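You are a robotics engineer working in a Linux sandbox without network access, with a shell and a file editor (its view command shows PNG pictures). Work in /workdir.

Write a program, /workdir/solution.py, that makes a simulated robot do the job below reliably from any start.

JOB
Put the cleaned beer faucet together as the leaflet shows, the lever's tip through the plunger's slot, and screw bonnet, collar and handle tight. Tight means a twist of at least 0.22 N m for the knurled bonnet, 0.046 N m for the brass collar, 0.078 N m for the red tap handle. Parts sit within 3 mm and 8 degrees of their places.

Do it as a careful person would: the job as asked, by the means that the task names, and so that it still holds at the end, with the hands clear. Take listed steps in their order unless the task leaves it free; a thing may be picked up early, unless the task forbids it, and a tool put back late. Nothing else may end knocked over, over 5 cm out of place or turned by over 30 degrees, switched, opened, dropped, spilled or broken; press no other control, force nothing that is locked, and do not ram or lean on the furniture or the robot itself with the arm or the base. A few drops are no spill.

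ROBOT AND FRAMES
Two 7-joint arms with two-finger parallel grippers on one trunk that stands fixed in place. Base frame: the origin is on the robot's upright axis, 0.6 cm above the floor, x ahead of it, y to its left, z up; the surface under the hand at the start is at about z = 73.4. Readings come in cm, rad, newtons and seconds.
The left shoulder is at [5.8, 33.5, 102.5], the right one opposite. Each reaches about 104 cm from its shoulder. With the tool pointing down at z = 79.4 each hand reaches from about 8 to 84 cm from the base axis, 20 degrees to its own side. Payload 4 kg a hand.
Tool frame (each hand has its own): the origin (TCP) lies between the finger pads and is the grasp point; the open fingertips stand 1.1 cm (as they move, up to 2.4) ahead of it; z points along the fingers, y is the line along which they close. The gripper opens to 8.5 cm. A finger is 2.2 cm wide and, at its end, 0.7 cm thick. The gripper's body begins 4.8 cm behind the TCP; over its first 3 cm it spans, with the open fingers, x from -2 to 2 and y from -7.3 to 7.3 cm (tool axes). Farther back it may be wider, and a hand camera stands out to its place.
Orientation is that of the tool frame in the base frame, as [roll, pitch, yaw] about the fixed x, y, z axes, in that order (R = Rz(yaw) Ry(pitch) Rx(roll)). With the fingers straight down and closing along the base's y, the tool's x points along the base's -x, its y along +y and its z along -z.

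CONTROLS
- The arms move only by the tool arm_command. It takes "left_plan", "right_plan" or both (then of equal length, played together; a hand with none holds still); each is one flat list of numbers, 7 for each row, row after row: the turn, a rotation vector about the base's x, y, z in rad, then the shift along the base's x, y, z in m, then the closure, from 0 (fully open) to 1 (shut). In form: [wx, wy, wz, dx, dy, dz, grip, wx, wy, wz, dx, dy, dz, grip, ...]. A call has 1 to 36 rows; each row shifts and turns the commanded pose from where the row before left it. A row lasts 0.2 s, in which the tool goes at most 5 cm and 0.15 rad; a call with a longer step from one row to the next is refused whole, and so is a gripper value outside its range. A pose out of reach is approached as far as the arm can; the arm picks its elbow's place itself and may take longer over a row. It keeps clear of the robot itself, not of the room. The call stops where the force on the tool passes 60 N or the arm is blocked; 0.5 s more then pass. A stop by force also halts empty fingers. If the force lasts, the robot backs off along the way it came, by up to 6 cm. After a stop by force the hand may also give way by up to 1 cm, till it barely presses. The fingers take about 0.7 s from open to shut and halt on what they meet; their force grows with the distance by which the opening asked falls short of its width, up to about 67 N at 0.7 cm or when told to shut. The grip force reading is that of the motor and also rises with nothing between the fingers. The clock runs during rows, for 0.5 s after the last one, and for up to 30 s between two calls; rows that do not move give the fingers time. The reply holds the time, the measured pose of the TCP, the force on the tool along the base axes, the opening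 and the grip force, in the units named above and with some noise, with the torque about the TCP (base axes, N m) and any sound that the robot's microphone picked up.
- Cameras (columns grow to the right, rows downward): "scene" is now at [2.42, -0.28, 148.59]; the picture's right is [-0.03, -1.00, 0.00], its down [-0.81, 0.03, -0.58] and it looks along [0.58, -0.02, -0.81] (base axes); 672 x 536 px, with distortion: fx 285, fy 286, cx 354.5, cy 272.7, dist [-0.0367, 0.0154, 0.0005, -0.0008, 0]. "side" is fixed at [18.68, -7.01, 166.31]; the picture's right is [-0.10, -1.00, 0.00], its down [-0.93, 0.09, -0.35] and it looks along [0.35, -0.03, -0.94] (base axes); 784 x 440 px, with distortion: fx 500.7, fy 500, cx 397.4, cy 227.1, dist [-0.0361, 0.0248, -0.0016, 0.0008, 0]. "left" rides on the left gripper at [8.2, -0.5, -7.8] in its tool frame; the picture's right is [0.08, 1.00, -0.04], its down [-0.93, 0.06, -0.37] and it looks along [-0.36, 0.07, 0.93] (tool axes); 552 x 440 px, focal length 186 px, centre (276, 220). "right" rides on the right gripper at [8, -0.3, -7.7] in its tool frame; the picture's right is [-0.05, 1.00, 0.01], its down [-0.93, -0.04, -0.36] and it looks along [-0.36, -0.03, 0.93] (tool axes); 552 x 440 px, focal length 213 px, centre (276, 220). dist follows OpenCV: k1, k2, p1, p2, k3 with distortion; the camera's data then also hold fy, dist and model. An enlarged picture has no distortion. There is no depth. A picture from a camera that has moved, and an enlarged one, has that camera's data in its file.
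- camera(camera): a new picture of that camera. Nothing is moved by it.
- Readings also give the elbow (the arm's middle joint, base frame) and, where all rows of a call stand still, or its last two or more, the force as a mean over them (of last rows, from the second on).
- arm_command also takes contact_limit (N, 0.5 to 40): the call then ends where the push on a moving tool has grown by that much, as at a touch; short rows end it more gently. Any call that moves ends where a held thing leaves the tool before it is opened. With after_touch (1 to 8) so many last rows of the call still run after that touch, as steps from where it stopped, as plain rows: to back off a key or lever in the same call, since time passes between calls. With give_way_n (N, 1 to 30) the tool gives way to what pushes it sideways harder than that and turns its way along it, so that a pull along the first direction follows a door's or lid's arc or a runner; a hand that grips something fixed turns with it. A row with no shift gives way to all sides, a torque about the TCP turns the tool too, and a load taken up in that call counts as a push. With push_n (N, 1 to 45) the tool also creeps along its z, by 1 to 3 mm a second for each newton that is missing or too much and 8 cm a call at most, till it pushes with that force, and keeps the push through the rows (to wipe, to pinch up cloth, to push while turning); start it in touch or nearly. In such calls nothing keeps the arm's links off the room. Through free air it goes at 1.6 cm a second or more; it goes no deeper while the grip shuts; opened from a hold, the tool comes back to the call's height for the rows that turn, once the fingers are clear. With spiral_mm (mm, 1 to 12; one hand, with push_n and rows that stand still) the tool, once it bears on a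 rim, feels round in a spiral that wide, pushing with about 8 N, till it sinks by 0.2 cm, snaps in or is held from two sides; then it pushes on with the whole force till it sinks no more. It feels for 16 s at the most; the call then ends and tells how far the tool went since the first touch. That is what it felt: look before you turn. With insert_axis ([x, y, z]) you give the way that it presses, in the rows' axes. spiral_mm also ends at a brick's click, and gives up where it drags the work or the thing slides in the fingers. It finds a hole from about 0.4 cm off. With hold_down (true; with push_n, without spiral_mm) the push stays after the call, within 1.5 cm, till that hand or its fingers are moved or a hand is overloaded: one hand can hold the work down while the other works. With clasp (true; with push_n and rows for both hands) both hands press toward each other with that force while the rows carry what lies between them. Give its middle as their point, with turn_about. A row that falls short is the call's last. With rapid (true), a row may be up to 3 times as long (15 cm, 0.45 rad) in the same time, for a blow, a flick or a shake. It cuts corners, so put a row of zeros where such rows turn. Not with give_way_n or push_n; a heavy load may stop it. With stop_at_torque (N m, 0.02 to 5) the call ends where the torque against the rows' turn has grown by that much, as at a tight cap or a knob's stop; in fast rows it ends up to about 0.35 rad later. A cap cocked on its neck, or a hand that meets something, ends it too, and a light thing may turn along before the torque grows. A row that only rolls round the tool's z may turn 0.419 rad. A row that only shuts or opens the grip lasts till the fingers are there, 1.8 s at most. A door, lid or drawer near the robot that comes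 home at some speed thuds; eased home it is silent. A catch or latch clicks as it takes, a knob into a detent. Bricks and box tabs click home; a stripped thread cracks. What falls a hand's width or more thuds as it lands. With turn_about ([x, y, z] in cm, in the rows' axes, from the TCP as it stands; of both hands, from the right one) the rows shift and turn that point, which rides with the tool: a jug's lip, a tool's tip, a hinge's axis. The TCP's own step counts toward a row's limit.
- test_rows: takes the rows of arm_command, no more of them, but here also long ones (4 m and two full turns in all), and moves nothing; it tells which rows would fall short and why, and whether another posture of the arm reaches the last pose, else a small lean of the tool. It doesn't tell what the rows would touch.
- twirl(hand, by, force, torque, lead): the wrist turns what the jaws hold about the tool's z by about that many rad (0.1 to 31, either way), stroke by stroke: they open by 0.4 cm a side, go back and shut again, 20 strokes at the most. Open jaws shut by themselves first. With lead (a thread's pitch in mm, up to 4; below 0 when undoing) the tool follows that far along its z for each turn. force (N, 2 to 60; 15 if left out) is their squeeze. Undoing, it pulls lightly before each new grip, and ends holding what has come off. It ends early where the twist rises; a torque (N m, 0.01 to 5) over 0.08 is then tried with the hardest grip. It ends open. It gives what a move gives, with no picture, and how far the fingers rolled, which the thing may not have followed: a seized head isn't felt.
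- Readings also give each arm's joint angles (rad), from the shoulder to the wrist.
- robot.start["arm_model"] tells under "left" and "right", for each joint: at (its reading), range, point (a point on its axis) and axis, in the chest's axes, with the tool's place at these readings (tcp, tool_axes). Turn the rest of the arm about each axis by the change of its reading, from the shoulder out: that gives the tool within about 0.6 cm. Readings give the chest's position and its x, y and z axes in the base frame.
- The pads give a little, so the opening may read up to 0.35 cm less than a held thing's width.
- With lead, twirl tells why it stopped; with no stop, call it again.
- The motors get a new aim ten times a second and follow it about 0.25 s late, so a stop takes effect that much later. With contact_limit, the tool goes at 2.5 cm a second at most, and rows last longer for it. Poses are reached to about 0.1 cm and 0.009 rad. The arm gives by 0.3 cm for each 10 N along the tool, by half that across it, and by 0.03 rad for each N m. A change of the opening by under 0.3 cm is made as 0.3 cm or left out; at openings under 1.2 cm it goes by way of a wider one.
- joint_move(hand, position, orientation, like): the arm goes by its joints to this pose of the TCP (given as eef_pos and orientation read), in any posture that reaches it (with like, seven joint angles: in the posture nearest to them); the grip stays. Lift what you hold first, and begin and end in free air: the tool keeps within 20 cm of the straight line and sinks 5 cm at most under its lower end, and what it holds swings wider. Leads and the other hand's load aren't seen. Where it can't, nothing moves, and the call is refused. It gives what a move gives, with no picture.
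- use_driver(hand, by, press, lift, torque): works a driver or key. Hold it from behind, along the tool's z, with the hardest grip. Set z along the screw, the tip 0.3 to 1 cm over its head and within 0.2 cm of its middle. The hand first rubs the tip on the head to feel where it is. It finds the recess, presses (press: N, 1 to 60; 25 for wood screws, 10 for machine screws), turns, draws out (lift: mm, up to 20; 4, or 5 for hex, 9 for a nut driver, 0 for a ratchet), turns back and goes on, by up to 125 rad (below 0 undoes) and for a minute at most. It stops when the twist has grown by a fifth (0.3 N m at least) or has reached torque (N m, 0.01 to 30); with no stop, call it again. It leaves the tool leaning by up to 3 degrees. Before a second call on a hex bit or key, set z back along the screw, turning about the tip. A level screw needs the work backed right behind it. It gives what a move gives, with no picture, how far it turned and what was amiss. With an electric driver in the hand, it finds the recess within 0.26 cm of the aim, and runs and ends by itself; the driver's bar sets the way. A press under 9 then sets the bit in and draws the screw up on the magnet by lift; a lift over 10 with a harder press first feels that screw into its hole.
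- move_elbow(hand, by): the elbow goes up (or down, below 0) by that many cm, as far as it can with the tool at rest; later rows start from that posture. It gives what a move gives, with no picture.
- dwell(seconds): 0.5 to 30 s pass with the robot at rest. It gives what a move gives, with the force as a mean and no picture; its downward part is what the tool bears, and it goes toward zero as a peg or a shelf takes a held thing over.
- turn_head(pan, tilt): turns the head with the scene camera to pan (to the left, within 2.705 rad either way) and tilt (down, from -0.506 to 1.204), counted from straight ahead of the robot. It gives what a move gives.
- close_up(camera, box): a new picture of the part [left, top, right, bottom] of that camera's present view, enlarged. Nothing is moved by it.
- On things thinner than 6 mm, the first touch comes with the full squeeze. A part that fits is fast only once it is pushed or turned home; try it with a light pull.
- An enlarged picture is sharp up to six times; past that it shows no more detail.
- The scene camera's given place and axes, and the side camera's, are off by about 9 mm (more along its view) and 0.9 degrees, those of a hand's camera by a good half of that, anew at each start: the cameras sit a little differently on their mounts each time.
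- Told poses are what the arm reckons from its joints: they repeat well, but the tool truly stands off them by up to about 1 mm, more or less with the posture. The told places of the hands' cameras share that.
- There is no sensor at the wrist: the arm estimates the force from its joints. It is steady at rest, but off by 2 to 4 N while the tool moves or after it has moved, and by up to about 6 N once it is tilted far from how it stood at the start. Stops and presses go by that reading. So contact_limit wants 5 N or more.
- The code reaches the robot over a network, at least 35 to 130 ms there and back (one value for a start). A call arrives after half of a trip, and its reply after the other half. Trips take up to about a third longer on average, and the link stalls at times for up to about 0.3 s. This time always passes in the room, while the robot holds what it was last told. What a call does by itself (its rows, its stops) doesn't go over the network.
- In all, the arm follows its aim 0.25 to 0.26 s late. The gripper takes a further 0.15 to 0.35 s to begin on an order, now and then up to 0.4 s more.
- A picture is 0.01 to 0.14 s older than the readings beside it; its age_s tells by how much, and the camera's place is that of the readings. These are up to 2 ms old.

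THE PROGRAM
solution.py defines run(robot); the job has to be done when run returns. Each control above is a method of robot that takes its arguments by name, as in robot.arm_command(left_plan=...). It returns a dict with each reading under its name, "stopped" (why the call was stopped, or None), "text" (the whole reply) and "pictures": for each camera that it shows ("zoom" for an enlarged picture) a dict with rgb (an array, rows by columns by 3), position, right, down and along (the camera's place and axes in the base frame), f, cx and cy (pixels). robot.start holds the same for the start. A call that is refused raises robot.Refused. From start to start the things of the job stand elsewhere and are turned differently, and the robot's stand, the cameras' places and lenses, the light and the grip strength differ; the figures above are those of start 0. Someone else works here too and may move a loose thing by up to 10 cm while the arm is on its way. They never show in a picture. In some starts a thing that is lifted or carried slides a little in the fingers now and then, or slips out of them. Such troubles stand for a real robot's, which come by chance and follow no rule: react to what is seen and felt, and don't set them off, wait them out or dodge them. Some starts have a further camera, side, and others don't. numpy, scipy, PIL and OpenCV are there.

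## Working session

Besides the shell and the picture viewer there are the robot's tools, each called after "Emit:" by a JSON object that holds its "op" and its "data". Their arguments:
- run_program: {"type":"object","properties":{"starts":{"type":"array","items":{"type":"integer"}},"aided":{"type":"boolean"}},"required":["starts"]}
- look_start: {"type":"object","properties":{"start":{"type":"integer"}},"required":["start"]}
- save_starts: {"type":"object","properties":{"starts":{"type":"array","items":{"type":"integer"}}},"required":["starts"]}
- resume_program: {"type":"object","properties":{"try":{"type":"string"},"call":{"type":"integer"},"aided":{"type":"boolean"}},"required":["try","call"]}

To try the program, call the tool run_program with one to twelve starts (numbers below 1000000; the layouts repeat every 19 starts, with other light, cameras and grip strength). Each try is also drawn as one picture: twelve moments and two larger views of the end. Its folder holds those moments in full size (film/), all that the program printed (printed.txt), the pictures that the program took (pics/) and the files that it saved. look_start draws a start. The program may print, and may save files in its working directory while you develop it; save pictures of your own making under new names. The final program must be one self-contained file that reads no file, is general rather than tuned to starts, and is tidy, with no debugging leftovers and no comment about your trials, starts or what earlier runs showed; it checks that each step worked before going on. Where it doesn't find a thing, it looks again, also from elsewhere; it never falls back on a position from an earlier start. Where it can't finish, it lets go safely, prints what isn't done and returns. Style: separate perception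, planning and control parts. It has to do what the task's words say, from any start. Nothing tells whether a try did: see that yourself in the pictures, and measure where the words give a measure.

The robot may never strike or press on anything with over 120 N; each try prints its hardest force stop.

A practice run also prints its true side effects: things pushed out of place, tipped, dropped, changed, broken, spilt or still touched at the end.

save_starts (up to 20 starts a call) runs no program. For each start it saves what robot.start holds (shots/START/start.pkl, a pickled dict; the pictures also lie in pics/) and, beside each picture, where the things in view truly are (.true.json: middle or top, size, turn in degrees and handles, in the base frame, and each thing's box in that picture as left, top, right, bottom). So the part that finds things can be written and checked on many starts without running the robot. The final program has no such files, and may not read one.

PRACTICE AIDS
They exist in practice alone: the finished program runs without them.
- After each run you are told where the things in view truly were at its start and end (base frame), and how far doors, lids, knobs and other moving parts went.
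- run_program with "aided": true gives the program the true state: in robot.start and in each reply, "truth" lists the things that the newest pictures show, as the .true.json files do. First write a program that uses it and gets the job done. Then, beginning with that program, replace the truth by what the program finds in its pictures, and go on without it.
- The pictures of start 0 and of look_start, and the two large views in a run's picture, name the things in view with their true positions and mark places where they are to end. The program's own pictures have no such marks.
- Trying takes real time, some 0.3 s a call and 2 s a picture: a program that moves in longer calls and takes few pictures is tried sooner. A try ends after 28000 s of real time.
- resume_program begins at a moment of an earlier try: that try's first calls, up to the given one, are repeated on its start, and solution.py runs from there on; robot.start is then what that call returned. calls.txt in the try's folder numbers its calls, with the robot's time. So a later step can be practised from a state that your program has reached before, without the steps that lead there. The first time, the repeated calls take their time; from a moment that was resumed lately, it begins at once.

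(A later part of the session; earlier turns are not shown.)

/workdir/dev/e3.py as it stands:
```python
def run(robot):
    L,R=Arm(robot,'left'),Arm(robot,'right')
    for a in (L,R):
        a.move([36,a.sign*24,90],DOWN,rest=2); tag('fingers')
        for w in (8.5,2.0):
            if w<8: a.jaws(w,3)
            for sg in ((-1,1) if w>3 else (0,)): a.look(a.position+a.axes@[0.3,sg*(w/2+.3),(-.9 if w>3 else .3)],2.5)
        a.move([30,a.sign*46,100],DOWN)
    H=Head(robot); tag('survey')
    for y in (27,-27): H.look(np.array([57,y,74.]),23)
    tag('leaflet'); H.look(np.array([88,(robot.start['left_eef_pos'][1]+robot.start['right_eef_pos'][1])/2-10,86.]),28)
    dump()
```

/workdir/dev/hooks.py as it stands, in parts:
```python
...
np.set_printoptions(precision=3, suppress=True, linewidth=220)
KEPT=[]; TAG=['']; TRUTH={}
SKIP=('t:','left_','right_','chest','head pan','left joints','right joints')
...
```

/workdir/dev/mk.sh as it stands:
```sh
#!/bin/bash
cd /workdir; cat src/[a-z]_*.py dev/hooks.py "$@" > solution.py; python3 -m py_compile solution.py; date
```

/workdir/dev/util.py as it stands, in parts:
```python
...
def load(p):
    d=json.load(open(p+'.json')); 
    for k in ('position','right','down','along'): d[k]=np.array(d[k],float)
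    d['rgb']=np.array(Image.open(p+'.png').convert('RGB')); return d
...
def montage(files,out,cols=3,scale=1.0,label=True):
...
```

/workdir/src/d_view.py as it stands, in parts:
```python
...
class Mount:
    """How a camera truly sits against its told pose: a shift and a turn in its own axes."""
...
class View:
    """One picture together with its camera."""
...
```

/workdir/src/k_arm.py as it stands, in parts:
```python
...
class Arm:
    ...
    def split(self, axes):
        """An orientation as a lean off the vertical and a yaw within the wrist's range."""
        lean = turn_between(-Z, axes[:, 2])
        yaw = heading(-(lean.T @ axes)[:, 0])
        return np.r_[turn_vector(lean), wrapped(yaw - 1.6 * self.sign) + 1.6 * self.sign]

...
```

Emit:
{"op": "run_program", "data": {"starts": [0,1,2,3,4,5,6,7,8,9], "aided": true}}

```text
start 0: the program ran to its end; ended at 14 s after 17 calls; force stops 0; side effects: none; picture: runs/006_start0/film.png
truly, at the start (base frame, cm): valve plunger middle [59.7, -33.6, 75.8], turned -103.0 degrees; ball lever middle [54.0, 7.2, 77.5], turned -69.0 degrees; black ball washer middle [48.8, 5.1, 75.4], turned -57.0 degrees; blue friction washer middle [46.8, 10.1, 75.3], turned -65.0 degrees; knurled bonnet middle [46.1, 14.1, 75.3], turned -115.0 degrees; brass collar middle [50.4, 13.4, 74.6], turned 43.0 degrees; red tap handle middle [49.7, 18.8, 78.2], turned 97.0 degrees; plunger rest middle [59.9, -32.7, 74.5], turned -103.0 degrees; drying board middle [49.4, 11.2, 74.7], turned -69.0 degrees; faucet leaflet middle [82.7, -1.8, 87.2], turned -78.0 degrees
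truly, at the end (base frame, cm): valve plunger middle [59.7, -33.6, 75.8], turned -103.0 degrees; ball lever middle [54.0, 7.2, 77.5], turned -69.0 degrees; black ball washer middle [48.8, 5.1, 75.4], turned -57.0 degrees; blue friction washer middle [46.8, 10.1, 75.3], turned -65.0 degrees; knurled bonnet middle [46.1, 14.1, 75.3], turned -115.0 degrees; brass collar middle [50.4, 13.4, 74.6], turned 43.0 degrees; red tap handle middle [49.7, 18.8, 78.2], turned 97.0 degrees; white spacer middle [48.6, -56.9, 75.2], turned -56.0 degrees; white spacer middle [48.2, -67.5, 75.2], turned -89.0 degrees; plunger rest middle [59.9, -32.7, 74.5], turned -103.0 degrees; scrap tray middle [58.8, -63.7, 74.7], turned -56.0 degrees; rubber bumper middle [46.1, -76.1, 74.3], turned -89.0 degrees
  [2.0] l  n7 d[ -6.48   6.32 -17.89]  p[36.   23.96 90.  ] lean[-0.002 -0.002] yaw0.000 f[ 0.9 -2.  -0.4] mz0.01 w8.53 g0.2 
## fingers
  [4.0] l  n3 d[0. 0. 0.]  p[35.96 23.95 90.  ] lean[-0.002 -0.002] yaw0.000 f[ 0.4 -3.   0.4] mz0.02 w2.01 g0.1 
  [6.2] l  n6 d[-5.96 22.05 10.  ]  p[ 30.01  46.11 100.04] lean[-0.001 -0.   ] yaw0.000 f[ 0.6 -1.1  0. ] mz-0.18 w2.01 g0.3 
  [8.2] r  n7 d[-14.55  -3.93 -13.36]  p[ 35.98 -24.06  90.07] lean[0.    0.002] yaw-0.001 f[ 1.3 -0.  -0.9] mz-0.10 w8.53 g0.0 
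## fingers
  [10.5] r  n3 d[0. 0. 0.]  p[ 36.   -24.05  90.07] lean[0.    0.002] yaw-0.001 f[ 1.1  0.3 -0.3] mz-0.10 w2.01 g0.0 
  [13.1] r  n6 d[ -6.   -21.95   9.93]  p[ 29.97 -46.   100.01] lean[ 0.004 -0.002] yaw-0.000 f[ 0.6 -0.1 -0.2] mz-0.03 w2.01 g0.0 
## survey
## leaflet

start 1: the program ran to its end; ended at 15 s after 17 calls; force stops 0; side effects: none; picture: runs/006_start1/film.png
truly, at the start (base frame, cm): valve plunger middle [72.3, -19.2, 75.6], turned -75.0 degrees; ball lever middle [55.2, 12.3, 77.3], turned -50.0 degrees; black ball washer middle [51.2, 9.0, 75.2], turned 130.0 degrees; blue friction washer middle [47.8, 12.9, 75.1], turned 140.0 degrees; knurled bonnet middle [43.7, 14.9, 75.1], turned 48.0 degrees; brass collar middle [50.6, 17.1, 74.5], turned 21.0 degrees; red tap handle middle [47.2, 20.5, 77.9], turned -162.0 degrees; drying board middle [49.8, 14.6, 74.6], turned -50.0 degrees
truly, at the end (base frame, cm): valve plunger middle [72.3, -19.2, 75.6], turned -75.0 degrees; ball lever middle [55.2, 12.3, 77.3], turned -50.0 degrees; black ball washer middle [51.2, 9.0, 75.2], turned 130.0 degrees; blue friction washer middle [47.8, 12.9, 75.1], turned 140.0 degrees; knurled bonnet middle [43.7, 14.9, 75.1], turned 48.0 degrees; brass collar middle [50.6, 17.1, 74.5], turned 21.0 degrees; red tap handle middle [47.2, 20.5, 77.9], turned -162.0 degrees; white spacer middle [57.0, -58.5, 75.0], turned -20.0 degrees; white spacer middle [64.0, -51.7, 75.0], turned -121.0 degrees
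  [1.8] l  n6 d[-11.79  -1.87 -11.36]  p[35.97 24.04 90.02] lean[ 0.    -0.002] yaw0.000 f[-0.3 -0.2 -0.8] mz0.07 w8.51 g0.1 
## fingers
  [4.0] l  n3 d[0. 0. 0.]  p[35.99 24.03 90.02] lean[0. 0.] yaw0.000 f[-0.3 -0.3 -0.2] mz0.07 w2.05 g0.0 
  [5.8] l  n6 d[-5.99 21.97  9.98]  p[29.9  45.98 99.93] lean[-0.006 -0.003] yaw0.000 f[-0.2 -0.7 -0.9] mz0.08 w2.05 g0.1 
  [8.0] r  n8 d[ -7.53  -9.24 -20.  ]  p[ 35.93 -24.    90.02] lean[-0. -0.] yaw0.001 f[ 0.4  0.8 -0.6] mz0.01 w8.51 g0.1 
## fingers
  [10.4] r  n3 d[0. 0. 0.]  p[ 35.95 -23.99  90.04] lean[-0. -0.] yaw0.001 f[ 0.2  0.9 -0.2] mz0.00 w2.05 g0.1 
  [13.3] r  n6 d[ -5.95 -22.01   9.96]  p[ 29.98 -46.02 100.02] lean[ 0.004 -0.005] yaw-0.001 f[0.4 1.7 0.4] mz0.12 w2.05 g0.1 
## survey
## leaflet

start 2: the program ran to its end; ended at 16 s after 17 calls; force stops 0; side effects: none; picture: runs/006_start2/film.png
truly, at the start (base frame, cm): valve plunger middle [61.0, -28.7, 76.2], turned -56.0 degrees; ball lever middle [50.7, 13.4, 78.0], turned -95.0 degrees; black ball washer middle [45.1, 13.8, 75.8], turned -106.0 degrees; blue friction washer middle [45.6, 19.2, 75.7], turned 88.0 degrees; knurled bonnet middle [45.2, 23.9, 75.7], turned -85.0 degrees; brass collar middle [51.0, 20.9, 75.1], turned 56.0 degrees; red tap handle middle [50.4, 26.6, 78.6], turned -62.0 degrees; drying board middle [48.4, 19.1, 75.1], turned -95.0 degrees; plunger rest middle [60.5, -27.9, 74.9], turned -56.0 degrees
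truly, at the end (base frame, cm): valve plunger middle [61.0, -28.7, 76.2], turned -56.0 degrees; ball lever middle [50.7, 13.4, 78.0], turned -95.0 degrees; black ball washer middle [45.1, 13.8, 75.8], turned -106.0 degrees; blue friction washer middle [45.6, 19.2, 75.7], turned 88.0 degrees; knurled bonnet middle [45.2, 23.9, 75.7], turned -85.0 degrees; brass collar middle [51.0, 20.9, 75.1], turned 56.0 degrees; red tap handle middle [50.4, 26.6, 78.6], turned -62.0 degrees; white spacer middle [45.8, -47.0, 75.7], turned -89.0 degrees; white spacer middle [41.6, -60.1, 75.7], turned -65.0 degrees; rubber bumper middle [38.4, -64.9, 74.6], turned -98.0 degrees; rubber bumper middle [46.3, -65.9, 74.6], turned -98.0 degrees; scrap tray middle [54.5, -55.8, 75.1], turned -71.0 degrees; black rod grip middle [56.2, -67.3, 77.6], turned -98.0 degrees; drying board middle [48.4, 19.1, 75.1], turned -95.0 degrees; plunger rest middle [60.5, -27.9, 74.9], turned -56.0 degrees
  [2.0] l  n7 d[-11.63  -2.16 -15.54]  p[35.95 24.03 90.04] lean[-0.001 -0.002] yaw-0.001 f[ 2.7 -0.6 -3. ] mz-0.02 w8.53 g0.1 
## fingers
  [4.3] l  n3 d[0. 0. 0.]  p[35.95 24.02 90.04] lean[-0.001 -0.002] yaw-0.001 f[ 2.5  0.1 -2.7] mz0.00 w2.03 g0.0 
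  [6.5] l  n6 d[-5.95 21.98  9.96]  p[ 30.06  45.99 100.03] lean[-0.006 -0.004] yaw-0.001 f[ 1.6 -0.7 -1.3] mz0.07 w2.03 g0.0 
  [8.8] r  n8 d[ -8.07 -10.94 -21.21]  p[ 36.   -24.01  90.08] lean[ 0.    -0.002] yaw0.000 f[-1.3  0.4  0.8] mz0.14 w8.53 g0.0 
## fingers
  [11.1] r  n3 d[0. 0. 0.]  p[ 36.02 -24.    90.1 ] lean[ 0.    -0.002] yaw0.000 f[-1.5  0.7  1.7] mz0.14 w1.95 g0.0 
  [14.5] r  n6 d[ -6.02 -22.     9.9 ]  p[ 30.06 -46.01  99.96] lean[ 0.002 -0.004] yaw-0.002 f[-1.2  0.5 -0.2] mz-0.02 w1.95 g0.1 
## survey
## leaflet

start 3: the program ran to its end; ended at 17 s after 17 calls; force stops 0; side effects: none; picture: runs/006_start3/film.png
truly, at the start (base frame, cm): valve plunger middle [61.1, -45.7, 75.9], turned -107.0 degrees; ball lever middle [58.6, -14.3, 77.7], turned -136.0 degrees; black ball washer middle [54.5, -10.2, 75.5], turned -150.0 degrees; blue friction washer middle [58.7, -6.5, 75.4], turned -129.0 degrees; knurled bonnet middle [63.8, -2.9, 75.4], turned -160.0 degrees; brass collar middle [62.5, -8.4, 74.8], turned 60.0 degrees; red tap handle middle [66.6, -6.6, 78.4], turned 49.0 degrees; plunger rest middle [61.4, -44.7, 74.6], turned -107.0 degrees; white spacer middle [35.3, -69.1, 75.1], turned -83.0 degrees; scrap tray middle [57.6, -73.5, 74.9], turned -95.0 degrees; drying board middle [60.6, -8.4, 74.8], turned -136.0 degrees
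truly, at the end (base frame, cm): valve plunger middle [61.1, -45.7, 75.9], turned -107.0 degrees; ball lever middle [58.6, -14.3, 77.7], turned -136.0 degrees; black ball washer middle [54.5, -10.2, 75.5], turned -150.0 degrees; blue friction washer middle [58.7, -6.5, 75.4], turned -129.0 degrees; knurled bonnet middle [63.8, -2.9, 75.4], turned -160.0 degrees; brass collar middle [62.5, -8.4, 74.8], turned 60.0 degrees; red tap handle middle [66.6, -6.6, 78.4], turned 49.0 degrees; white spacer middle [35.3, -69.1, 75.1], turned -83.0 degrees; plunger rest middle [61.4, -44.7, 74.6], turned -107.0 degrees; white spacer middle [36.3, -81.5, 75.1], turned -143.0 degrees
  [2.4] l  n9 d[ -1.56  21.72 -20.92]  p[36.03 24.01 89.97] lean[ 0. -0.] yaw-0.002 f[-0.3  0.1 -0.9] mz-0.09 w8.51 g0.0 
## fingers
  [4.5] l  n3 d[0. 0. 0.]  p[36.05 23.99 89.99] lean[ 0. -0.] yaw-0.002 f[-0.2 -0.3 -0.3] mz-0.09 w1.99 g0.0 
  [8.2] l  n6 d[-6.05 22.01 10.01]  p[ 29.98  46.03 100.05] lean[-0.006 -0.007] yaw-0.000 f[ 0.5 -0.3  0. ] mz-0.03 w1.99 g0.1 
  [10.8] r  n10 d[-12.5   25.07 -15.9 ]  p[ 36.   -23.99  89.93] lean[-0.002 -0.003] yaw0.002 f[ 0.2 -2.2 -1.8] mz0.08 w8.51 g0.0 
## fingers
  [13.1] r  n3 d[0. 0. 0.]  p[ 36.02 -23.99  89.95] lean[-0.002 -0.003] yaw0.002 f[ 0.2 -3.1 -2. ] mz0.08 w1.99 g0.1 
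  [15.7] r  n6 d[ -6.02 -22.01  10.05]  p[ 30.16 -46.02 100.01] lean[0.002 0.002] yaw0.002 f[-0.8 -0.8  0.2] mz-0.03 w1.99 g0.1 
## survey
## leaflet

start 4: the program ran to its end; ended at 14 s after 17 calls; force stops 0; side effects: none; picture: runs/006_start4/film.png
truly, at the start (base frame, cm): valve plunger middle [69.9, -23.8, 77.2], turned -65.0 degrees; ball lever middle [70.4, 10.3, 79.1], turned -99.0 degrees; black ball washer middle [64.4, 11.3, 76.8], turned 113.0 degrees; blue friction washer middle [65.4, 16.9, 76.7], turned 84.0 degrees; knurled bonnet middle [64.9, 23.1, 76.7], turned -153.0 degrees; brass collar middle [71.5, 14.3, 76.0], turned -95.0 degrees; red tap handle middle [71.9, 23.6, 79.8], turned 175.0 degrees; drying board middle [68.3, 16.6, 76.1], turned -99.0 degrees; white spacer middle [51.3, -44.8, 76.4], turned -83.0 degrees; plunger rest middle [69.4, -22.9, 75.8], turned -65.0 degrees
truly, at the end (base frame, cm): valve plunger middle [69.9, -23.8, 77.2], turned -65.0 degrees; ball lever middle [70.4, 10.3, 79.1], turned -99.0 degrees; black ball washer middle [64.4, 11.3, 76.8], turned 113.0 degrees; blue friction washer middle [65.4, 16.9, 76.7], turned 84.0 degrees; knurled bonnet middle [64.9, 23.1, 76.7], turned -153.0 degrees; brass collar middle [71.5, 14.3, 76.0], turned -95.0 degrees; red tap handle middle [71.9, 23.6, 79.8], turned 175.0 degrees; white spacer middle [51.3, -44.8, 76.4], turned -83.0 degrees; white spacer middle [50.9, -55.1, 76.4], turned -85.0 degrees; rubber bumper middle [45.1, -62.9, 75.6], turned -95.0 degrees; rubber bumper middle [53.0, -63.6, 75.6], turned -95.0 degrees; scrap tray middle [62.7, -46.2, 75.9], turned -67.0 degrees; black rod grip middle [63.0, -64.4,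 78.2], turned -95.0 degrees
  [1.8] l  n6 d[-10.48  -4.12 -13.15]  p[35.94 23.98 89.99] lean[ 0. -0.] yaw-0.001 f[-1.   0.3  0.8] mz0.21 w8.52 g0.2 
## fingers
  [4.0] l  n3 d[0. 0. 0.]  p[35.96 23.98 90.  ] lean[ 0. -0.] yaw-0.001 f[-0.9  0.3  1.8] mz0.22 w2.01 g0.0 
  [5.9] l  n6 d[-5.96 22.02 10.  ]  p[ 30.03  45.94 100.03] lean[-0.006 -0.004] yaw0.000 f[-1.4 -0.1  2.2] mz0.09 w2.01 g0.0 
  [7.9] r  n7 d[ -6.4   -6.2  -20.38]  p[ 35.94 -24.    89.95] lean[0.001 0.002] yaw0.002 f[ 1.3  1.6 -0.8] mz-0.10 w8.52 g0.1 
## fingers
  [10.4] r  n3 d[0. 0. 0.]  p[ 35.95 -24.    89.96] lean[0.001 0.002] yaw0.002 f[ 1.   1.6 -0. ] mz-0.10 w2.01 g0.0 
  [12.6] r  n6 d[ -5.95 -22.    10.04]  p[ 30.01 -46.04 100.02] lean[ 0.002 -0.004] yaw-0.004 f[ 1.2  2.3 -0.9] mz-0.16 w2.01 g0.1 
## survey
## leaflet

start 5: the program ran to its end; ended at 18 s after 17 calls; force stops 0; side effects: none; picture: runs/006_start5/film.png
truly, at the start (base frame, cm): valve plunger middle [61.4, -37.0, 76.2], turned -93.0 degrees; ball lever middle [73.4, 2.5, 77.9], turned -46.0 degrees; black ball washer middle [69.6, -1.3, 75.8], turned -25.0 degrees; blue friction washer middle [66.0, 2.5, 75.7], turned -36.0 degrees; knurled bonnet middle [63.7, 5.5, 75.7], turned -121.0 degrees; brass collar middle [69.9, 5.4, 75.1], turned -23.0 degrees; red tap handle middle [66.7, 8.9, 78.5], turned -97.0 degrees; drying board middle [67.8, 4.4, 75.1], turned -46.0 degrees; plunger rest middle [61.4, -36.1, 74.9], turned -93.0 degrees
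truly, at the end (base frame, cm): valve plunger middle [61.4, -37.0, 76.2], turned -93.0 degrees; ball lever middle [73.4, 2.5, 77.9], turned -46.0 degrees; black ball washer middle [69.6, -1.3, 75.8], turned -25.0 degrees; blue friction washer middle [66.0, 2.5, 75.7], turned -36.0 degrees; knurled bonnet middle [63.7, 5.5, 75.7], turned -121.0 degrees; brass collar middle [69.9, 5.4, 75.1], turned -23.0 degrees; red tap handle middle [66.7, 8.9, 78.5], turned -97.0 degrees; white spacer middle [42.1, -49.8, 75.7], turned -150.0 degrees; white spacer middle [44.6, -60.9, 75.7], turned -74.0 degrees; scrap tray middle [56.8, -55.5, 75.1], turned -71.0 degrees; rubber bumper middle [45.5, -73.6, 74.7], turned -101.0 degrees; plunger rest middle [61.4, -36.1, 74.9], turned -93.0 degrees; rubber bumper middle [50.1, -75.4, 74.7], turned -131.0 degrees
  [2.2] l  n8 d[ -8.91  14.12 -16.01]  p[35.96 23.97 90.02] lean[ 0. -0.] yaw-0.001 f[ 0.2 -0.1 -2.2] mz-0.09 w8.52 g0.2 
## fingers
  [4.8] l  n3 d[0. 0. 0.]  p[35.98 23.95 90.02] lean[ 0. -0.] yaw-0.001 f[ 0.  -0.6 -1.4] mz-0.09 w2.04 g0.6 
  [8.0] l  n6 d[-5.98 22.05  9.98]  p[30.01 46.05 99.96] lean[-0.006 -0.005] yaw0.002 f[-0.1 -0.3 -1. ] mz0.04 w1.99 g0.2 
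  [10.0] r  n7 d[ -6.23  -5.81 -20.62]  p[ 35.88 -24.03  90.03] lean[-0.001  0.   ] yaw-0.001 f[-1.4 -0.3 -1.1] mz0.12 w8.52 g0.0 
## fingers
  [12.4] r  n3 d[0. 0. 0.]  p[ 35.9  -24.03  90.05] lean[-0.001 -0.002] yaw-0.001 f[-1.7 -0.3 -0.8] mz0.12 w1.99 g0.3 
  [16.0] r  n6 d[ -5.9  -21.97   9.95]  p[ 30.15 -45.89 100.02] lean[-0.001  0.   ] yaw-0.001 f[-3.6 -1.2  0.5] mz-0.11 w1.99 g0.0 
## survey
## leaflet

start 6: the program ran to its end; ended at 15 s after 17 calls; force stops 0; side effects: none; picture: runs/006_start6/film.png
truly, at the start (base frame, cm): valve plunger middle [59.6, -27.4, 77.3], turned -59.0 degrees; ball lever middle [55.9, 2.8, 79.2], turned -71.0 degrees; black ball washer middle [48.5, 6.5, 76.9], turned -96.0 degrees; blue friction washer middle [50.4, 1.0, 76.8], turned 123.0 degrees; knurled bonnet middle [45.7, 10.0, 76.8], turned 155.0 degrees; brass collar middle [52.2, 8.5, 76.1], turned 99.0 degrees; red tap handle middle [51.8, 16.3, 79.9], turned 180.0 degrees; drying board middle [51.3, 7.3, 76.2], turned -71.0 degrees; plunger rest middle [59.1, -26.6, 76.0], turned -59.0 degrees
truly, at the end (base frame, cm): valve plunger middle [59.6, -27.4, 77.3], turned -59.0 degrees; ball lever middle [55.9, 2.8, 79.2], turned -71.0 degrees; black ball washer middle [48.5, 6.5, 76.9], turned -96.0 degrees; blue friction washer middle [50.4, 1.0, 76.8], turned 123.0 degrees; knurled bonnet middle [45.7, 10.0, 76.8], turned 155.0 degrees; brass collar middle [52.2, 8.5, 76.1], turned 99.0 degrees; red tap handle middle [51.8, 16.3, 79.9], turned 180.0 degrees; white spacer middle [50.1, -59.0, 76.5], turned -129.0 degrees; white spacer middle [57.0, -66.2, 76.5], turned -103.0 degrees; rubber bumper middle [53.6, -72.2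, 75.7], turned -87.0 degrees; plunger rest middle [59.1, -26.6, 76.0], turned -59.0 degrees
  [2.0] l  n7 d[-14.37   3.61 -13.61]  p[35.96 24.01 90.02] lean[-0.001  0.   ] yaw-0.000 f[ 0.6 -2.  -0.7] mz-0.04 w8.52 g0.1 
## fingers
  [4.3] l  n3 d[0. 0. 0.]  p[35.97 24.   90.02] lean[-0.001  0.   ] yaw-0.000 f[ 0.7 -1.7 -0.3] mz-0.04 w1.96 g0.7 
  [6.4] l  n6 d[-5.97 22.    9.98]  p[ 30.08  46.03 100.02] lean[-0.004 -0.003] yaw0.000 f[ 0.4 -1.6  1.8] mz0.09 w1.96 g0.1 
  [8.5] r  n8 d[ -7.55  -9.23 -20.88]  p[ 35.95 -23.98  90.03] lean[-0. -0.] yaw0.001 f[ 0.   1.  -1.4] mz-0.01 w8.52 g0.0 
## fingers
  [10.8] r  n3 d[0. 0. 0.]  p[ 35.99 -23.98  89.99] lean[-0.    -0.002] yaw0.001 f[-0.7 -0.3 -0.6] mz-0.03 w2.0 g0.2 
  [13.7] r  n6 d[ -5.99 -22.02  10.01]  p[ 29.99 -46.13 100.08] lean[ 0.005 -0.005] yaw0.001 f[ 0.2  1.6 -0.2] mz0.10 w2.0 g0.1 
## survey
## leaflet

start 7: the program ran to its end; ended at 14 s after 17 calls; force stops 0; side effects: none; picture: runs/006_start7/film.png
truly, at the start (base frame, cm): valve plunger middle [50.1, -25.9, 77.2], turned -94.0 degrees; ball lever middle [61.7, 10.9, 78.9], turned -75.0 degrees; black ball washer middle [56.8, 9.5, 76.9], turned 108.0 degrees; blue friction washer middle [55.5, 14.6, 76.8], turned -74.0 degrees; knurled bonnet middle [53.3, 18.7, 76.8], turned 72.0 degrees; brass collar middle [61.1, 13.8, 76.2], turned -28.0 degrees; red tap handle middle [60.0, 22.5, 79.5], turned 4.0 degrees; plunger rest middle [50.2, -25.0, 76.0], turned -94.0 degrees; white spacer middle [46.1, -44.3, 76.7], turned -64.0 degrees; drying board middle [57.9, 15.2, 76.2], turned -75.0 degrees; scrap tray middle [54.1, -52.7, 76.4], turned -68.0 degrees
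truly, at the end (base frame, cm): valve plunger middle [50.1, -25.9, 77.2], turned -94.0 degrees; ball lever middle [61.7, 10.9, 78.9], turned -75.0 degrees; black ball washer middle [56.8, 9.5, 76.9], turned 108.0 degrees; blue friction washer middle [55.5, 14.6, 76.8], turned -74.0 degrees; knurled bonnet middle [53.3, 18.7, 76.8], turned 72.0 degrees; brass collar middle [61.1, 13.8, 76.2], turned -28.0 degrees; red tap handle middle [60.0, 22.5, 79.5], turned 4.0 degrees; white spacer middle [37.7, -59.6, 76.7], turned -134.0 degrees; white spacer middle [46.1, -44.3, 76.7], turned -64.0 degrees; rubber bumper middle [44.1, -65.6, 75.9], turned -42.0 degrees; scrap tray middle [54.1, -52.7, 76.4], turned -68.0 degrees; rubber bumper middle [51.4, -63.9, 75.9], turned -71.0 degrees; plunger rest middle [50.2, -25.0, 76.0], turned -94.0 degrees; black rod grip middle [58.6, -62.3, 79.0], turned -134.0 degrees
  [2.2] l  n8 d[-10.69  -3.83 -19.61]  p[35.97 23.98 89.98] lean[-0.001 -0.002] yaw-0.001 f[ 0.7  0.5 -1.2] mz0.12 w8.53 g0.1 
## fingers
  [4.4] l  n3 d[0. 0. 0.]  p[35.98 23.98 89.98] lean[-0.001  0.   ] yaw-0.001 f[ 0.7  0.8 -0.7] mz0.11 w2.02 g0.1 
  [6.3] l  n6 d[-5.98 22.02 10.02]  p[30.   46.04 99.95] lean[-0.004 -0.003] yaw0.001 f[ 2.8  1.8 -1.1] mz0.15 w2.02 g0.0 
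  [8.3] r  n7 d[-14.05  -2.79 -13.05]  p[ 35.98 -24.    90.04] lean[ 0.001 -0.   ] yaw-0.000 f[-0.1  0.1 -0.6] mz0.00 w8.53 g0.1 
## fingers
  [10.5] r  n3 d[0. 0. 0.]  p[ 35.99 -23.99  90.05] lean[ 0.001 -0.   ] yaw-0.000 f[ 0.6 -0.6 -0.2] mz0.02 w2.05 g0.0 
  [12.6] r  n6 d[ -5.99 -22.01   9.95]  p[ 29.96 -46.    99.94] lean[ 0.005 -0.003] yaw-0.000 f[0.3 1.  0. ] mz0.10 w2.05 g0.0 
## survey
## leaflet

start 8: the program ran to its end; ended at 17 s after 17 calls; force stops 0; side effects: none; picture: runs/006_start8/film.png
truly, at the start (base frame, cm): valve plunger middle [78.0, -14.0, 76.3], turned -100.0 degrees; ball lever middle [61.5, 29.1, 78.2], turned -60.0 degrees; black ball washer middle [54.6, 27.5, 75.9], turned -101.0 degrees; blue friction washer middle [54.0, 33.3, 75.8], turned 127.0 degrees; knurled bonnet middle [52.9, 40.3, 75.8], turned -177.0 degrees; brass collar middle [60.2, 34.9, 75.1], turned 128.0 degrees; red tap handle middle [57.5, 38.3, 78.9], turned 166.0 degrees; drying board middle [56.7, 33.6, 75.2], turned -81.0 degrees
truly, at the end (base frame, cm): valve plunger middle [78.0, -14.0, 76.3], turned -100.0 degrees; ball lever middle [61.5, 29.1, 78.2], turned -60.0 degrees; black ball washer middle [54.6, 27.5, 75.9], turned -101.0 degrees; blue friction washer middle [54.0, 33.3, 75.8], turned 127.0 degrees; knurled bonnet middle [52.9, 40.3, 75.8], turned -177.0 degrees; brass collar middle [60.2, 34.9, 75.1], turned 128.0 degrees; red tap handle middle [57.5, 38.3, 78.9], turned 166.0 degrees; white spacer middle [56.0, -50.9, 75.5], turned -135.0 degrees; white spacer middle [57.9, -35.7, 75.5], turned -51.0 degrees; drying board middle [56.7, 33.6, 75.2], turned -81.0 degrees; rubber bumper middle [60.6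, -52.5, 74.7], turned -84.0 degrees
  [2.6] l  n10 d[-13.46 -23.86 -17.69]  p[36.03 24.05 89.98] lean[-0. -0.] yaw0.001 f[-0.  -0.1  0.1] mz0.04 w8.51 g0.1 
## fingers
  [5.0] l  n3 d[0. 0. 0.]  p[36.05 24.05 90.  ] lean[-0. -0.] yaw0.001 f[0.1 0.6 0.4] mz0.05 w2.0 g0.1 
  [7.0] l  n6 d[-6.05 21.95 10.  ]  p[ 29.92  45.89 100.  ] lean[-0.006 -0.002] yaw0.001 f[ 1.2 -0.5 -0.2] mz-0.10 w2.0 g0.1 
  [9.4] r  n9 d[ -1.47 -20.73 -18.17]  p[ 35.99 -24.03  89.98] lean[-0.  0.] yaw-0.000 f[-0.9 -0.7 -1. ] mz-0.11 w8.51 g0.0 
## fingers
  [11.6] r  n3 d[0. 0. 0.]  p[ 36.   -24.01  89.99] lean[-0.  0.] yaw-0.000 f[-1.3 -0.2 -0.5] mz-0.11 w2.04 g0.1 
  [15.3] r  n6 d[ -6.   -21.99  10.01]  p[ 30.04 -45.99 100.05] lean[ 0.004 -0.005] yaw-0.001 f[ 1.  -2.   0.1] mz0.00 w2.04 g0.1 
## survey
## leaflet

start 9: the program ran to its end; ended at 16 s after 17 calls; force stops 0; side effects: none; picture: runs/006_start9/film.png
truly, at the start (base frame, cm): valve plunger middle [53.3, -16.4, 77.0], turned -44.0 degrees; ball lever middle [57.3, 15.0, 78.9], turned -124.0 degrees; black ball washer middle [52.4, 18.2, 76.6], turned -123.0 degrees; blue friction washer middle [55.6, 23.2, 76.5], turned -128.0 degrees; knurled bonnet middle [57.7, 26.3, 76.5], turned 64.0 degrees; brass collar middle [58.5, 20.8, 75.8], turned 124.0 degrees; red tap handle middle [62.8, 22.6, 79.6], turned -134.0 degrees; plunger rest middle [52.6, -15.7, 75.7], turned -44.0 degrees; drying board middle [58.1, 21.5, 75.9], turned -124.0 degrees; white spacer middle [43.5, -45.6, 76.2], turned -84.0 degrees; faucet leaflet middle [93.0, -5.6, 87.5], turned -103.0 degrees
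truly, at the end (base frame, cm): valve plunger middle [53.3, -16.4, 77.0], turned -44.0 degrees; ball lever middle [57.3, 15.0, 78.9], turned -124.0 degrees; black ball washer middle [52.4, 18.2, 76.6], turned -123.0 degrees; blue friction washer middle [55.6, 23.2, 76.5], turned -128.0 degrees; knurled bonnet middle [57.7, 26.3, 76.5], turned 64.0 degrees; brass collar middle [58.5, 20.8, 75.8], turned 124.0 degrees; red tap handle middle [62.8, 22.6, 79.6], turned -134.0 degrees; white spacer middle [43.5, -45.6, 76.2], turned -84.0 degrees; white spacer middle [42.6, -57.7, 76.2], turned -98.0 degrees; rubber bumper middle [41.7, -64.6, 75.3], turned -98.0 degrees; rubber bumper middle [49.6, -65.7, 75.3], turned -98.0 degrees; black rod grip middle [59.5, -67.1, 78.1], turned -98.0 degrees; scrap tray middle [63.5, -56.9, 75.7], turned -140.0 degrees; drying board middle [58.1, 21.5, 75.9], turned -124.0 degrees
  [1.8] l  n6 d[-10.12  -4.65 -13.01]  p[35.93 24.04 90.06] lean[-0.  0.] yaw-0.002 f[ 0.1 -0.2 -1.4] mz0.11 w8.53 g0.1 
## fingers
  [4.0] l  n3 d[0. 0. 0.]  p[35.96 24.04 90.  ] lean[-0.  0.] yaw-0.002 f[ 0.5  0.  -0.3] mz0.11 w2.0 g0.0 
  [5.9] l  n6 d[-5.96 21.96 10.  ]  p[ 29.99  46.01 100.06] lean[-0.006 -0.002] yaw-0.002 f[ 0.5 -0.7 -0.6] mz0.08 w2.0 g0.2 
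  [8.1] r  n8 d[-16.92 -11.62 -12.74]  p[ 35.96 -23.99  89.99] lean[0.001 0.   ] yaw0.001 f[-0.3  1.  -1. ] mz0.07 w8.53 g0.1 
## fingers
  [10.5] r  n3 d[0. 0. 0.]  p[ 35.98 -24.    90.01] lean[0.001 0.   ] yaw0.001 f[ 0.3  1.  -0.1] mz0.06 w2.04 g0.0 
  [14.2] r  n6 d[ -5.98 -22.     9.99]  p[ 30.02 -46.02  99.98] lean[0.001 0.   ] yaw0.001 f[-1.   2.4 -2.1] mz0.03 w2.04 g0.0 
## survey
## leaflet
```

```bash
cd /workdir; python3 - <<'EOF'
s=open('dev/hooks.py').read()
s=s.replace("KEPT=[];","_LOG=open('log.txt','w'); _print=print\ndef print(*a): _print(*a,file=_LOG,flush=True)\nKEPT=[];")
open('dev/hooks.py','w').write(s)
EOF
dev/mk.sh dev/e3.py; ls runs/006_start0 runs/006_start0/pics | tr '\n' ' '
```

```text
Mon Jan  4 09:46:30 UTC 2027
runs/006_start0: calls.txt film film.png kept.pkl pics printed.txt solution.py  runs/006_start0/pics: 000_left.json 000_left.png 000_right.json 000_right.png 000_scene.json 000_scene.png 000_side.json 000_side.png 002_zoom.json 002_zoom.png 003_zoom.json 003_zoom.png 005_zoom.json 005_zoom.png 009_zoom.json 009_zoom.png 010_zoom.json 010_zoom.png 012_zoom.json 012_zoom.png 016_scene.json 016_scene.png 017_zoom.json 017_zoom.png 018_zoom.json 018_zoom.png 019_zoom.json 019_zoom.png 
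```

Emit:
{"op": "run_program", "data": {"starts": [10,11,12,13,14,15,16,17,18,19], "aided": true}}

```text
start 10: the program ran to its end; ended at 16 s after 17 calls; force stops 0; side effects: none; picture: runs/007_start10/film.png
truly, at the start (base frame, cm): valve plunger middle [55.8, -19.6, 76.4], turned -103.0 degrees; ball lever middle [60.3, 22.6, 78.0], turned -79.0 degrees; black ball washer middle [54.1, 26.6, 76.0], turned -79.0 degrees; blue friction washer middle [55.2, 21.8, 75.9], turned -84.0 degrees; knurled bonnet middle [52.3, 31.9, 75.9], turned 152.0 degrees; brass collar middle [60.6, 25.6, 75.3], turned 105.0 degrees; red tap handle middle [59.6, 32.7, 78.6], turned 99.0 degrees; drying board middle [56.7, 27.2, 75.4], turned -79.0 degrees; plunger rest middle [56.0, -18.7, 75.2], turned -103.0 degrees
truly, at the end (base frame, cm): valve plunger middle [55.8, -19.6, 76.4], turned -103.0 degrees; ball lever middle [60.3, 22.6, 78.0], turned -79.0 degrees; black ball washer middle [54.1, 26.6, 76.0], turned -79.0 degrees; blue friction washer middle [55.2, 21.8, 75.9], turned -84.0 degrees; knurled bonnet middle [52.3, 31.9, 75.9], turned 152.0 degrees; brass collar middle [60.6, 25.6, 75.3], turned 105.0 degrees; red tap handle middle [59.6, 32.7, 78.6], turned 99.0 degrees; white spacer middle [45.2, -45.4, 75.8], turned -125.0 degrees; white spacer middle [47.5, -57.0, 75.8], turned -92.0 degrees; rubber bumper middle [47.4, -64.0, 74.9], turned -92.0 degrees; rubber bumper middle [55.3, -64.2, 74.9], turned -92.0 degrees; scrap tray middle [61.8, -54.1, 75.4], turned -129.0 degrees; drying board middle [56.7, 27.2, 75.4], turned -79.0 degrees

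start 11: the program ran to its end; ended at 17 s after 17 calls; force stops 0; side effects: none; picture: runs/007_start11/film.png
truly, at the start (base frame, cm): valve plunger middle [55.9, -30.3, 76.9], turned -109.0 degrees; ball lever middle [74.7, 6.2, 78.8], turned -73.0 degrees; black ball washer middle [68.8, 4.4, 76.5], turned 106.0 degrees; blue friction washer middle [67.2, 10.2, 76.4], turned -68.0 degrees; knurled bonnet middle [66.0, 14.3, 76.4], turned 160.0 degrees; brass collar middle [71.7, 12.5, 75.7], turned -123.0 degrees; red tap handle middle [70.9, 19.3, 79.5], turned -166.0 degrees; plunger rest middle [56.2, -29.3, 75.5], turned -109.0 degrees; faucet leaflet middle [89.7, -20.0, 87.1], turned -110.0 degrees; drying board middle [70.1, 11.0, 75.8], turned -73.0 degrees
truly, at the end (base frame, cm): valve plunger middle [55.9, -30.3, 76.9], turned -109.0 degrees; ball lever middle [74.7, 6.2, 78.8], turned -73.0 degrees; black ball washer middle [68.8, 4.4, 76.5], turned 106.0 degrees; blue friction washer middle [67.2, 10.2, 76.4], turned -68.0 degrees; knurled bonnet middle [66.0, 14.3, 76.4], turned 160.0 degrees; brass collar middle [71.7, 12.5, 75.7], turned -123.0 degrees; red tap handle middle [70.9, 19.3, 79.5], turned -166.0 degrees; white spacer middle [36.0, -60.5, 76.2], turned -105.0 degrees; white spacer middle [42.1, -62.7, 76.2], turned -141.0 degrees; rubber bumper middle [37.3, -70.5, 75.2], turned -105.0 degrees; rubber bumper middle [45.0, -72.6, 75.2], turned -105.0 degrees; plunger rest middle [56.2, -29.3, 75.5], turned -109.0 degrees; scrap tray middle [62.0, -59.6, 75.7], turned -160.0 degrees; black rod grip middle [54.7, -75.1, 78.3], turned -105.0 degrees

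start 12: the program ran to its end; ended at 15 s after 17 calls; force stops 0; side effects: none; picture: runs/007_start12/film.png
truly, at the start (base frame, cm): valve plunger middle [57.9, -26.4, 76.1], turned -80.0 degrees; ball lever middle [64.3, 6.8, 77.7], turned -111.0 degrees; black ball washer middle [59.3, 8.9, 75.7], turned 72.0 degrees; blue friction washer middle [61.1, 13.7, 75.6], turned -100.0 degrees; knurled bonnet middle [62.2, 19.6, 75.6], turned -162.0 degrees; brass collar middle [67.4, 11.8, 75.0], turned 108.0 degrees; red tap handle middle [66.1, 15.1, 78.4], turned 143.0 degrees; plunger rest middle [57.7, -25.5, 74.9], turned -80.0 degrees; drying board middle [63.7, 12.7, 75.0], turned -111.0 degrees; white spacer middle [44.0, -47.1, 75.5], turned -85.0 degrees
truly, at the end (base frame, cm): valve plunger middle [57.9, -26.4, 76.1], turned -80.0 degrees; ball lever middle [64.3, 6.8, 77.7], turned -111.0 degrees; black ball washer middle [59.3, 8.9, 75.7], turned 72.0 degrees; blue friction washer middle [61.1, 13.7, 75.6], turned -100.0 degrees; knurled bonnet middle [62.2, 19.6, 75.6], turned -162.0 degrees; brass collar middle [67.4, 11.8, 75.0], turned 108.0 degrees; red tap handle middle [66.1, 15.1, 78.4], turned 143.0 degrees; white spacer middle [44.0, -47.1, 75.5], turned -85.0 degrees; white spacer middle [50.9, -58.3, 75.5], turned -120.0 degrees; rubber bumper middle [43.8, -66.2, 74.7], turned -99.0 degrees; rubber bumper middle [51.7, -67.5, 74.7], turned -99.0 degrees; plunger rest middle [57.7, -25.5, 74.9], turned -80.0 degrees; scrap tray middle [64.7, -48.8, 75.1], turned -45.0 degrees

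start 13: the program ran to its end; ended at 16 s after 17 calls; force stops 0; side effects: none; picture: runs/007_start13/film.png
truly, at the start (base frame, cm): valve plunger middle [59.0, -24.1, 76.1], turned -54.0 degrees; ball lever middle [42.1, 13.1, 77.9], turned -122.0 degrees; black ball washer middle [37.1, 16.3, 75.7], turned -124.0 degrees; blue friction washer middle [40.0, 21.1, 75.6], turned 84.0 degrees; knurled bonnet middle [44.1, 24.6, 75.6], turned -36.0 degrees; brass collar middle [43.1, 15.9, 74.9], turned 163.0 degrees; red tap handle middle [48.1, 22.9, 78.6], turned 113.0 degrees; drying board middle [42.6, 19.5, 75.0], turned -122.0 degrees
truly, at the end (base frame, cm): valve plunger middle [59.0, -24.1, 76.1], turned -54.0 degrees; ball lever middle [42.1, 13.1, 77.9], turned -122.0 degrees; black ball washer middle [37.1, 16.3, 75.7], turned -124.0 degrees; blue friction washer middle [40.0, 21.1, 75.6], turned 84.0 degrees; knurled bonnet middle [44.1, 24.6, 75.6], turned -36.0 degrees; brass collar middle [43.1, 15.9, 74.9], turned 163.0 degrees; red tap handle middle [48.1, 22.9, 78.6], turned 113.0 degrees; white spacer middle [48.5, -55.1, 75.5], turned -46.0 degrees; white spacer middle [47.8, -63.7, 75.5], turned -125.0 degrees; drying board middle [42.6, 19.5, 75.0], turned -122.0 degrees; rubber bumper middle [53.8, -68.4, 74.4], turned -82.0 degrees; scrap tray middle [63.2, -51.6, 74.9], turned -72.0 degrees; plunger rest middle [58.4, -23.3, 74.8], turned -54.0 degrees

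start 14: the program ran to its end; ended at 15 s after 17 calls; force stops 0; side effects: none; picture: runs/007_start14/film.png
truly, at the start (base frame, cm): valve plunger middle [53.5, -37.8, 76.2], turned -108.0 degrees; ball lever middle [48.1, -3.2, 77.9], turned -129.0 degrees; black ball washer middle [44.6, -0.7, 75.8], turned -130.0 degrees; blue friction washer middle [48.6, 3.4, 75.7], turned 50.0 degrees; knurled bonnet middle [51.5, 6.3, 75.7], turned 76.0 degrees; brass collar middle [54.4, 1.4, 75.1], turned -40.0 degrees; red tap handle middle [57.6, 5.2, 78.7], turned 111.0 degrees; plunger rest middle [53.8, -36.9, 74.9], turned -108.0 degrees; drying board middle [50.6, 1.4, 75.1], turned -133.0 degrees
truly, at the end (base frame, cm): valve plunger middle [53.5, -37.8, 76.2], turned -108.0 degrees; ball lever middle [48.1, -3.2, 77.9], turned -129.0 degrees; black ball washer middle [44.6, -0.7, 75.8], turned -130.0 degrees; blue friction washer middle [48.6, 3.4, 75.7], turned 50.0 degrees; knurled bonnet middle [51.5, 6.3, 75.7], turned 76.0 degrees; brass collar middle [54.4, 1.4, 75.1], turned -40.0 degrees; red tap handle middle [57.6, 5.2, 78.7], turned 111.0 degrees; white spacer middle [36.8, -68.6, 75.7], turned -151.0 degrees; plunger rest middle [53.8, -36.9, 74.9], turned -108.0 degrees; white spacer middle [27.2, -75.2, 75.7], turned -128.0 degrees; scrap tray middle [45.0, -70.9, 75.1], turned -119.0 degrees; rubber bumper middle [30.3, -81.5, 74.6], turned -104.0 degrees

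start 15: the program ran to its end; ended at 16 s after 17 calls; force stops 0; side effects: none; picture: runs/007_start15/film.png
truly, at the start (base frame, cm): valve plunger middle [56.1, -39.7, 77.1], turned -98.0 degrees; ball lever middle [57.2, -1.1, 78.9], turned -89.0 degrees; black ball washer middle [51.6, -1.2, 76.7], turned -95.0 degrees; blue friction washer middle [51.6, 4.1, 76.6], turned -93.0 degrees; knurled bonnet middle [52.4, 9.6, 76.6], turned 31.0 degrees; brass collar middle [57.3, 3.0, 76.0], turned -42.0 degrees; red tap handle middle [58.2, 9.8, 79.5], turned 72.0 degrees; drying board middle [54.3, 4.3, 76.0], turned -89.0 degrees; plunger rest middle [56.2, -38.8, 75.8], turned -98.0 degrees
truly, at the end (base frame, cm): valve plunger middle [56.1, -39.7, 77.1], turned -98.0 degrees; ball lever middle [57.2, -1.1, 78.9], turned -89.0 degrees; black ball washer middle [51.6, -1.2, 76.7], turned -95.0 degrees; blue friction washer middle [51.6, 4.1, 76.6], turned -93.0 degrees; knurled bonnet middle [52.4, 9.6, 76.6], turned 31.0 degrees; brass collar middle [57.3, 3.0, 76.0], turned -42.0 degrees; red tap handle middle [58.2, 9.8, 79.5], turned 72.0 degrees; white spacer middle [51.9, -57.0, 76.4], turned -125.0 degrees; plunger rest middle [56.2, -38.8, 75.8], turned -98.0 degrees; white spacer middle [46.4, -72.8, 76.4], turned -68.0 degrees; rubber bumper middle [51.3, -77.0, 75.6], turned -92.0 degrees

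start 16: the program ran to its end; ended at 15 s after 17 calls; force stops 0; side effects: none; picture: runs/007_start16/film.png
truly, at the start (base frame, cm): valve plunger middle [63.1, -37.9, 76.9], turned -98.0 degrees; ball lever middle [73.1, -3.3, 78.4], turned 7.0 degrees; black ball washer middle [67.9, -3.4, 76.5], turned -69.0 degrees; blue friction washer middle [66.3, 1.6, 76.4], turned -52.0 degrees; knurled bonnet middle [63.3, 6.9, 76.4], turned 166.0 degrees; brass collar middle [70.1, 3.8, 75.8], turned -73.0 degrees; red tap handle middle [70.3, 9.8, 79.3], turned -43.0 degrees; drying board middle [68.8, 2.5, 75.8], turned -71.0 degrees; plunger rest middle [63.2, -37.0, 75.6], turned -98.0 degrees
truly, at the end (base frame, cm): valve plunger middle [63.1, -37.9, 76.9], turned -98.0 degrees; ball lever middle [73.1, -3.3, 78.4], turned 7.0 degrees; black ball washer middle [67.9, -3.4, 76.5], turned -69.0 degrees; blue friction washer middle [66.3, 1.6, 76.4], turned -52.0 degrees; knurled bonnet middle [63.3, 6.9, 76.4], turned 166.0 degrees; brass collar middle [70.1, 3.8, 75.8], turned -73.0 degrees; red tap handle middle [70.3, 9.8, 79.3], turned -43.0 degrees; white spacer middle [33.6, -62.2, 76.4], turned -145.0 degrees; white spacer middle [34.8, -73.3, 76.4], turned -104.0 degrees; scrap tray middle [49.7, -68.2, 75.9], turned -163.0 degrees; rubber bumper middle [33.1, -80.1, 75.3], turned -104.0 degrees; plunger rest middle [63.2, -37.0, 75.6], turned -98.0 degrees; rubber bumper middle [40.9, -82.0, 75.3], turned -104.0 degrees

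start 17: the program ran to its end; ended at 15 s after 17 calls; force stops 0; side effects: none; picture: runs/007_start17/film.png
truly, at the start (base frame, cm): valve plunger middle [61.0, -25.2, 76.6], turned -75.0 degrees; ball lever middle [54.6, 16.6, 78.4], turned -58.0 degrees; black ball washer middle [49.9, 13.7, 76.2], turned -44.0 degrees; blue friction washer middle [46.8, 18.2, 76.1], turned -44.0 degrees; knurled bonnet middle [43.3, 21.7, 76.1], turned 73.0 degrees; brass collar middle [50.8, 20.8, 75.4], turned -24.0 degrees; red tap handle middle [48.7, 26.0, 79.0], turned 159.0 degrees; drying board middle [49.3, 19.8, 75.5], turned -58.0 degrees; plunger rest middle [60.8, -24.3, 75.3], turned -75.0 degrees; faucet leaflet middle [81.1, -17.5, 88.2], turned -93.0 degrees
truly, at the end (base frame, cm): valve plunger middle [61.0, -25.2, 76.6], turned -75.0 degrees; ball lever middle [54.6, 16.6, 78.4], turned -58.0 degrees; black ball washer middle [49.9, 13.7, 76.2], turned -44.0 degrees; blue friction washer middle [46.8, 18.2, 76.1], turned -44.0 degrees; knurled bonnet middle [43.3, 21.7, 76.1], turned 73.0 degrees; brass collar middle [50.8, 20.8, 75.4], turned -24.0 degrees; red tap handle middle [48.7, 26.0, 79.0], turned 159.0 degrees; white spacer middle [50.7, -59.9, 75.9], turned -68.0 degrees; white spacer middle [49.8, -63.1, 75.9], turned -83.0 degrees; rubber bumper middle [50.6, -70.0, 75.0], turned -83.0 degrees; drying board middle [49.3, 19.8, 75.5], turned -58.0 degrees; rubber bumper middle [58.5, -69.1, 75.0], turned -83.0 degrees

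start 18: the program ran to its end; ended at 16 s after 17 calls; force stops 0; side effects: none; picture: runs/007_start18/film.png
truly, at the start (base frame, cm): valve plunger middle [69.0, -15.9, 75.5], turned -40.0 degrees; ball lever middle [53.7, 24.9, 77.2], turned -63.0 degrees; black ball washer middle [48.9, 22.6, 75.1], turned -51.0 degrees; blue friction washer middle [46.3, 27.2, 75.0], turned 105.0 degrees; knurled bonnet middle [43.3, 32.7, 74.9], turned -98.0 degrees; brass collar middle [50.0, 30.2, 74.3], turned -7.0 degrees; red tap handle middle [50.3, 34.8, 77.8], turned 98.0 degrees; drying board middle [48.9, 28.5, 74.4], turned -63.0 degrees; plunger rest middle [68.3, -15.3, 74.2], turned -40.0 degrees
truly, at the end (base frame, cm): valve plunger middle [69.0, -15.9, 75.5], turned -40.0 degrees; ball lever middle [53.7, 24.9, 77.2], turned -63.0 degrees; black ball washer middle [48.9, 22.6, 75.1], turned -51.0 degrees; blue friction washer middle [46.3, 27.2, 75.0], turned 105.0 degrees; knurled bonnet middle [43.3, 32.7, 74.9], turned -98.0 degrees; brass collar middle [50.0, 30.2, 74.3], turned -7.0 degrees; red tap handle middle [50.3, 34.8, 77.8], turned 98.0 degrees; white spacer middle [54.4, -52.8, 74.9], turned -44.0 degrees; drying board middle [48.9, 28.5, 74.4], turned -63.0 degrees; white spacer middle [62.9, -44.2, 74.9], turned -89.0 degrees; rubber bumper middle [60.9, -55.9, 74.0], turned -81.0 degrees

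start 19: the program ran to its end; ended at 15 s after 17 calls; force stops 0; side effects: none; picture: runs/007_start19/film.png
truly, at the start (base frame, cm): valve plunger middle [59.7, -33.6, 75.8], turned -103.0 degrees; ball lever middle [54.0, 7.2, 77.5], turned -69.0 degrees; black ball washer middle [48.8, 5.1, 75.4], turned -57.0 degrees; blue friction washer middle [46.8, 10.1, 75.3], turned -64.0 degrees; knurled bonnet middle [46.1, 14.1, 75.3], turned -115.0 degrees; brass collar middle [50.4, 13.4, 74.6], turned 43.0 degrees; red tap handle middle [49.7, 18.8, 78.2], turned 97.0 degrees; drying board middle [49.4, 11.2, 74.7], turned -69.0 degrees; plunger rest middle [59.9, -32.7, 74.5], turned -103.0 degrees; white spacer middle [48.6, -56.9, 75.2], turned -56.0 degrees
truly, at the end (base frame, cm): valve plunger middle [59.7, -33.6, 75.8], turned -103.0 degrees; ball lever middle [54.0, 7.2, 77.5], turned -69.0 degrees; black ball washer middle [48.8, 5.1, 75.4], turned -57.0 degrees; blue friction washer middle [46.8, 10.1, 75.3], turned -64.0 degrees; knurled bonnet middle [46.1, 14.1, 75.3], turned -115.0 degrees; brass collar middle [50.4, 13.4, 74.6], turned 43.0 degrees; red tap handle middle [49.7, 18.8, 78.2], turned 97.0 degrees; white spacer middle [48.6, -56.9, 75.2], turned -56.0 degrees; white spacer middle [48.2, -67.5, 75.2], turned -89.0 degrees; plunger rest middle [59.9, -32.7, 74.5], turned -103.0 degrees; scrap tray middle [58.8, -63.7, 74.7], turned -56.0 degrees; rubber bumper middle [46.1, -76.1, 74.3], turned -89.0 degrees
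```

```bash
cd /workdir; cat >> dev/fitlib.py <<'EOF'
def kept(run):
    """views of a run, matched to the saved pictures"""
    import json
    from PIL import Image
    d=glob.glob(f'/workdir/runs/{run}')[0]; K=pickle.load(open(d+'/kept.pkl','rb'))
    files=sorted(glob.glob(d+'/pics/*.png'),key=lambda f:int(f.split('/')[-1].split('_')[0]))
    meta=[json.load(open(f[:-4]+'.json')) for f in files]; out=[]; used=set()
    for i,k in enumerate(K):
        for j,(f,m) in enumerate(zip(files,meta)):
            if j not in used and m['f']==k['pic']['f'] and m['cx']==k['pic']['cx'] and m['cy']==k['pic']['cy'] and np.allclose(m['position'],k['pic']['position']) and m.get('age_s')==k['pic'].get('age_s'):
                used.add(j); mt=Mount(); mt.error=k['e']; v=View(dict(k['pic'],rgb=np.array(Image.open(f).convert('RGB'))),mt)
                v.k=k; v.tag=k['tag']; v.side=k['side']; v.width=k['w']; v.file=f; v.number=i; v.truth=k['truth']; out.append(v); break
    return out
EOF
cd dev; python3 -c "
from fitlib import *
ims=[]
for s in range(20):
    V=kept(f'00[67]_start{s}'); v=V[-1]
    ims.append((255*(v.rgb/255)**.8).astype(np.uint8)[70:440])
montage(ims,'../tmp/m.png',4,.75)
"
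```

```text
(no output)
```

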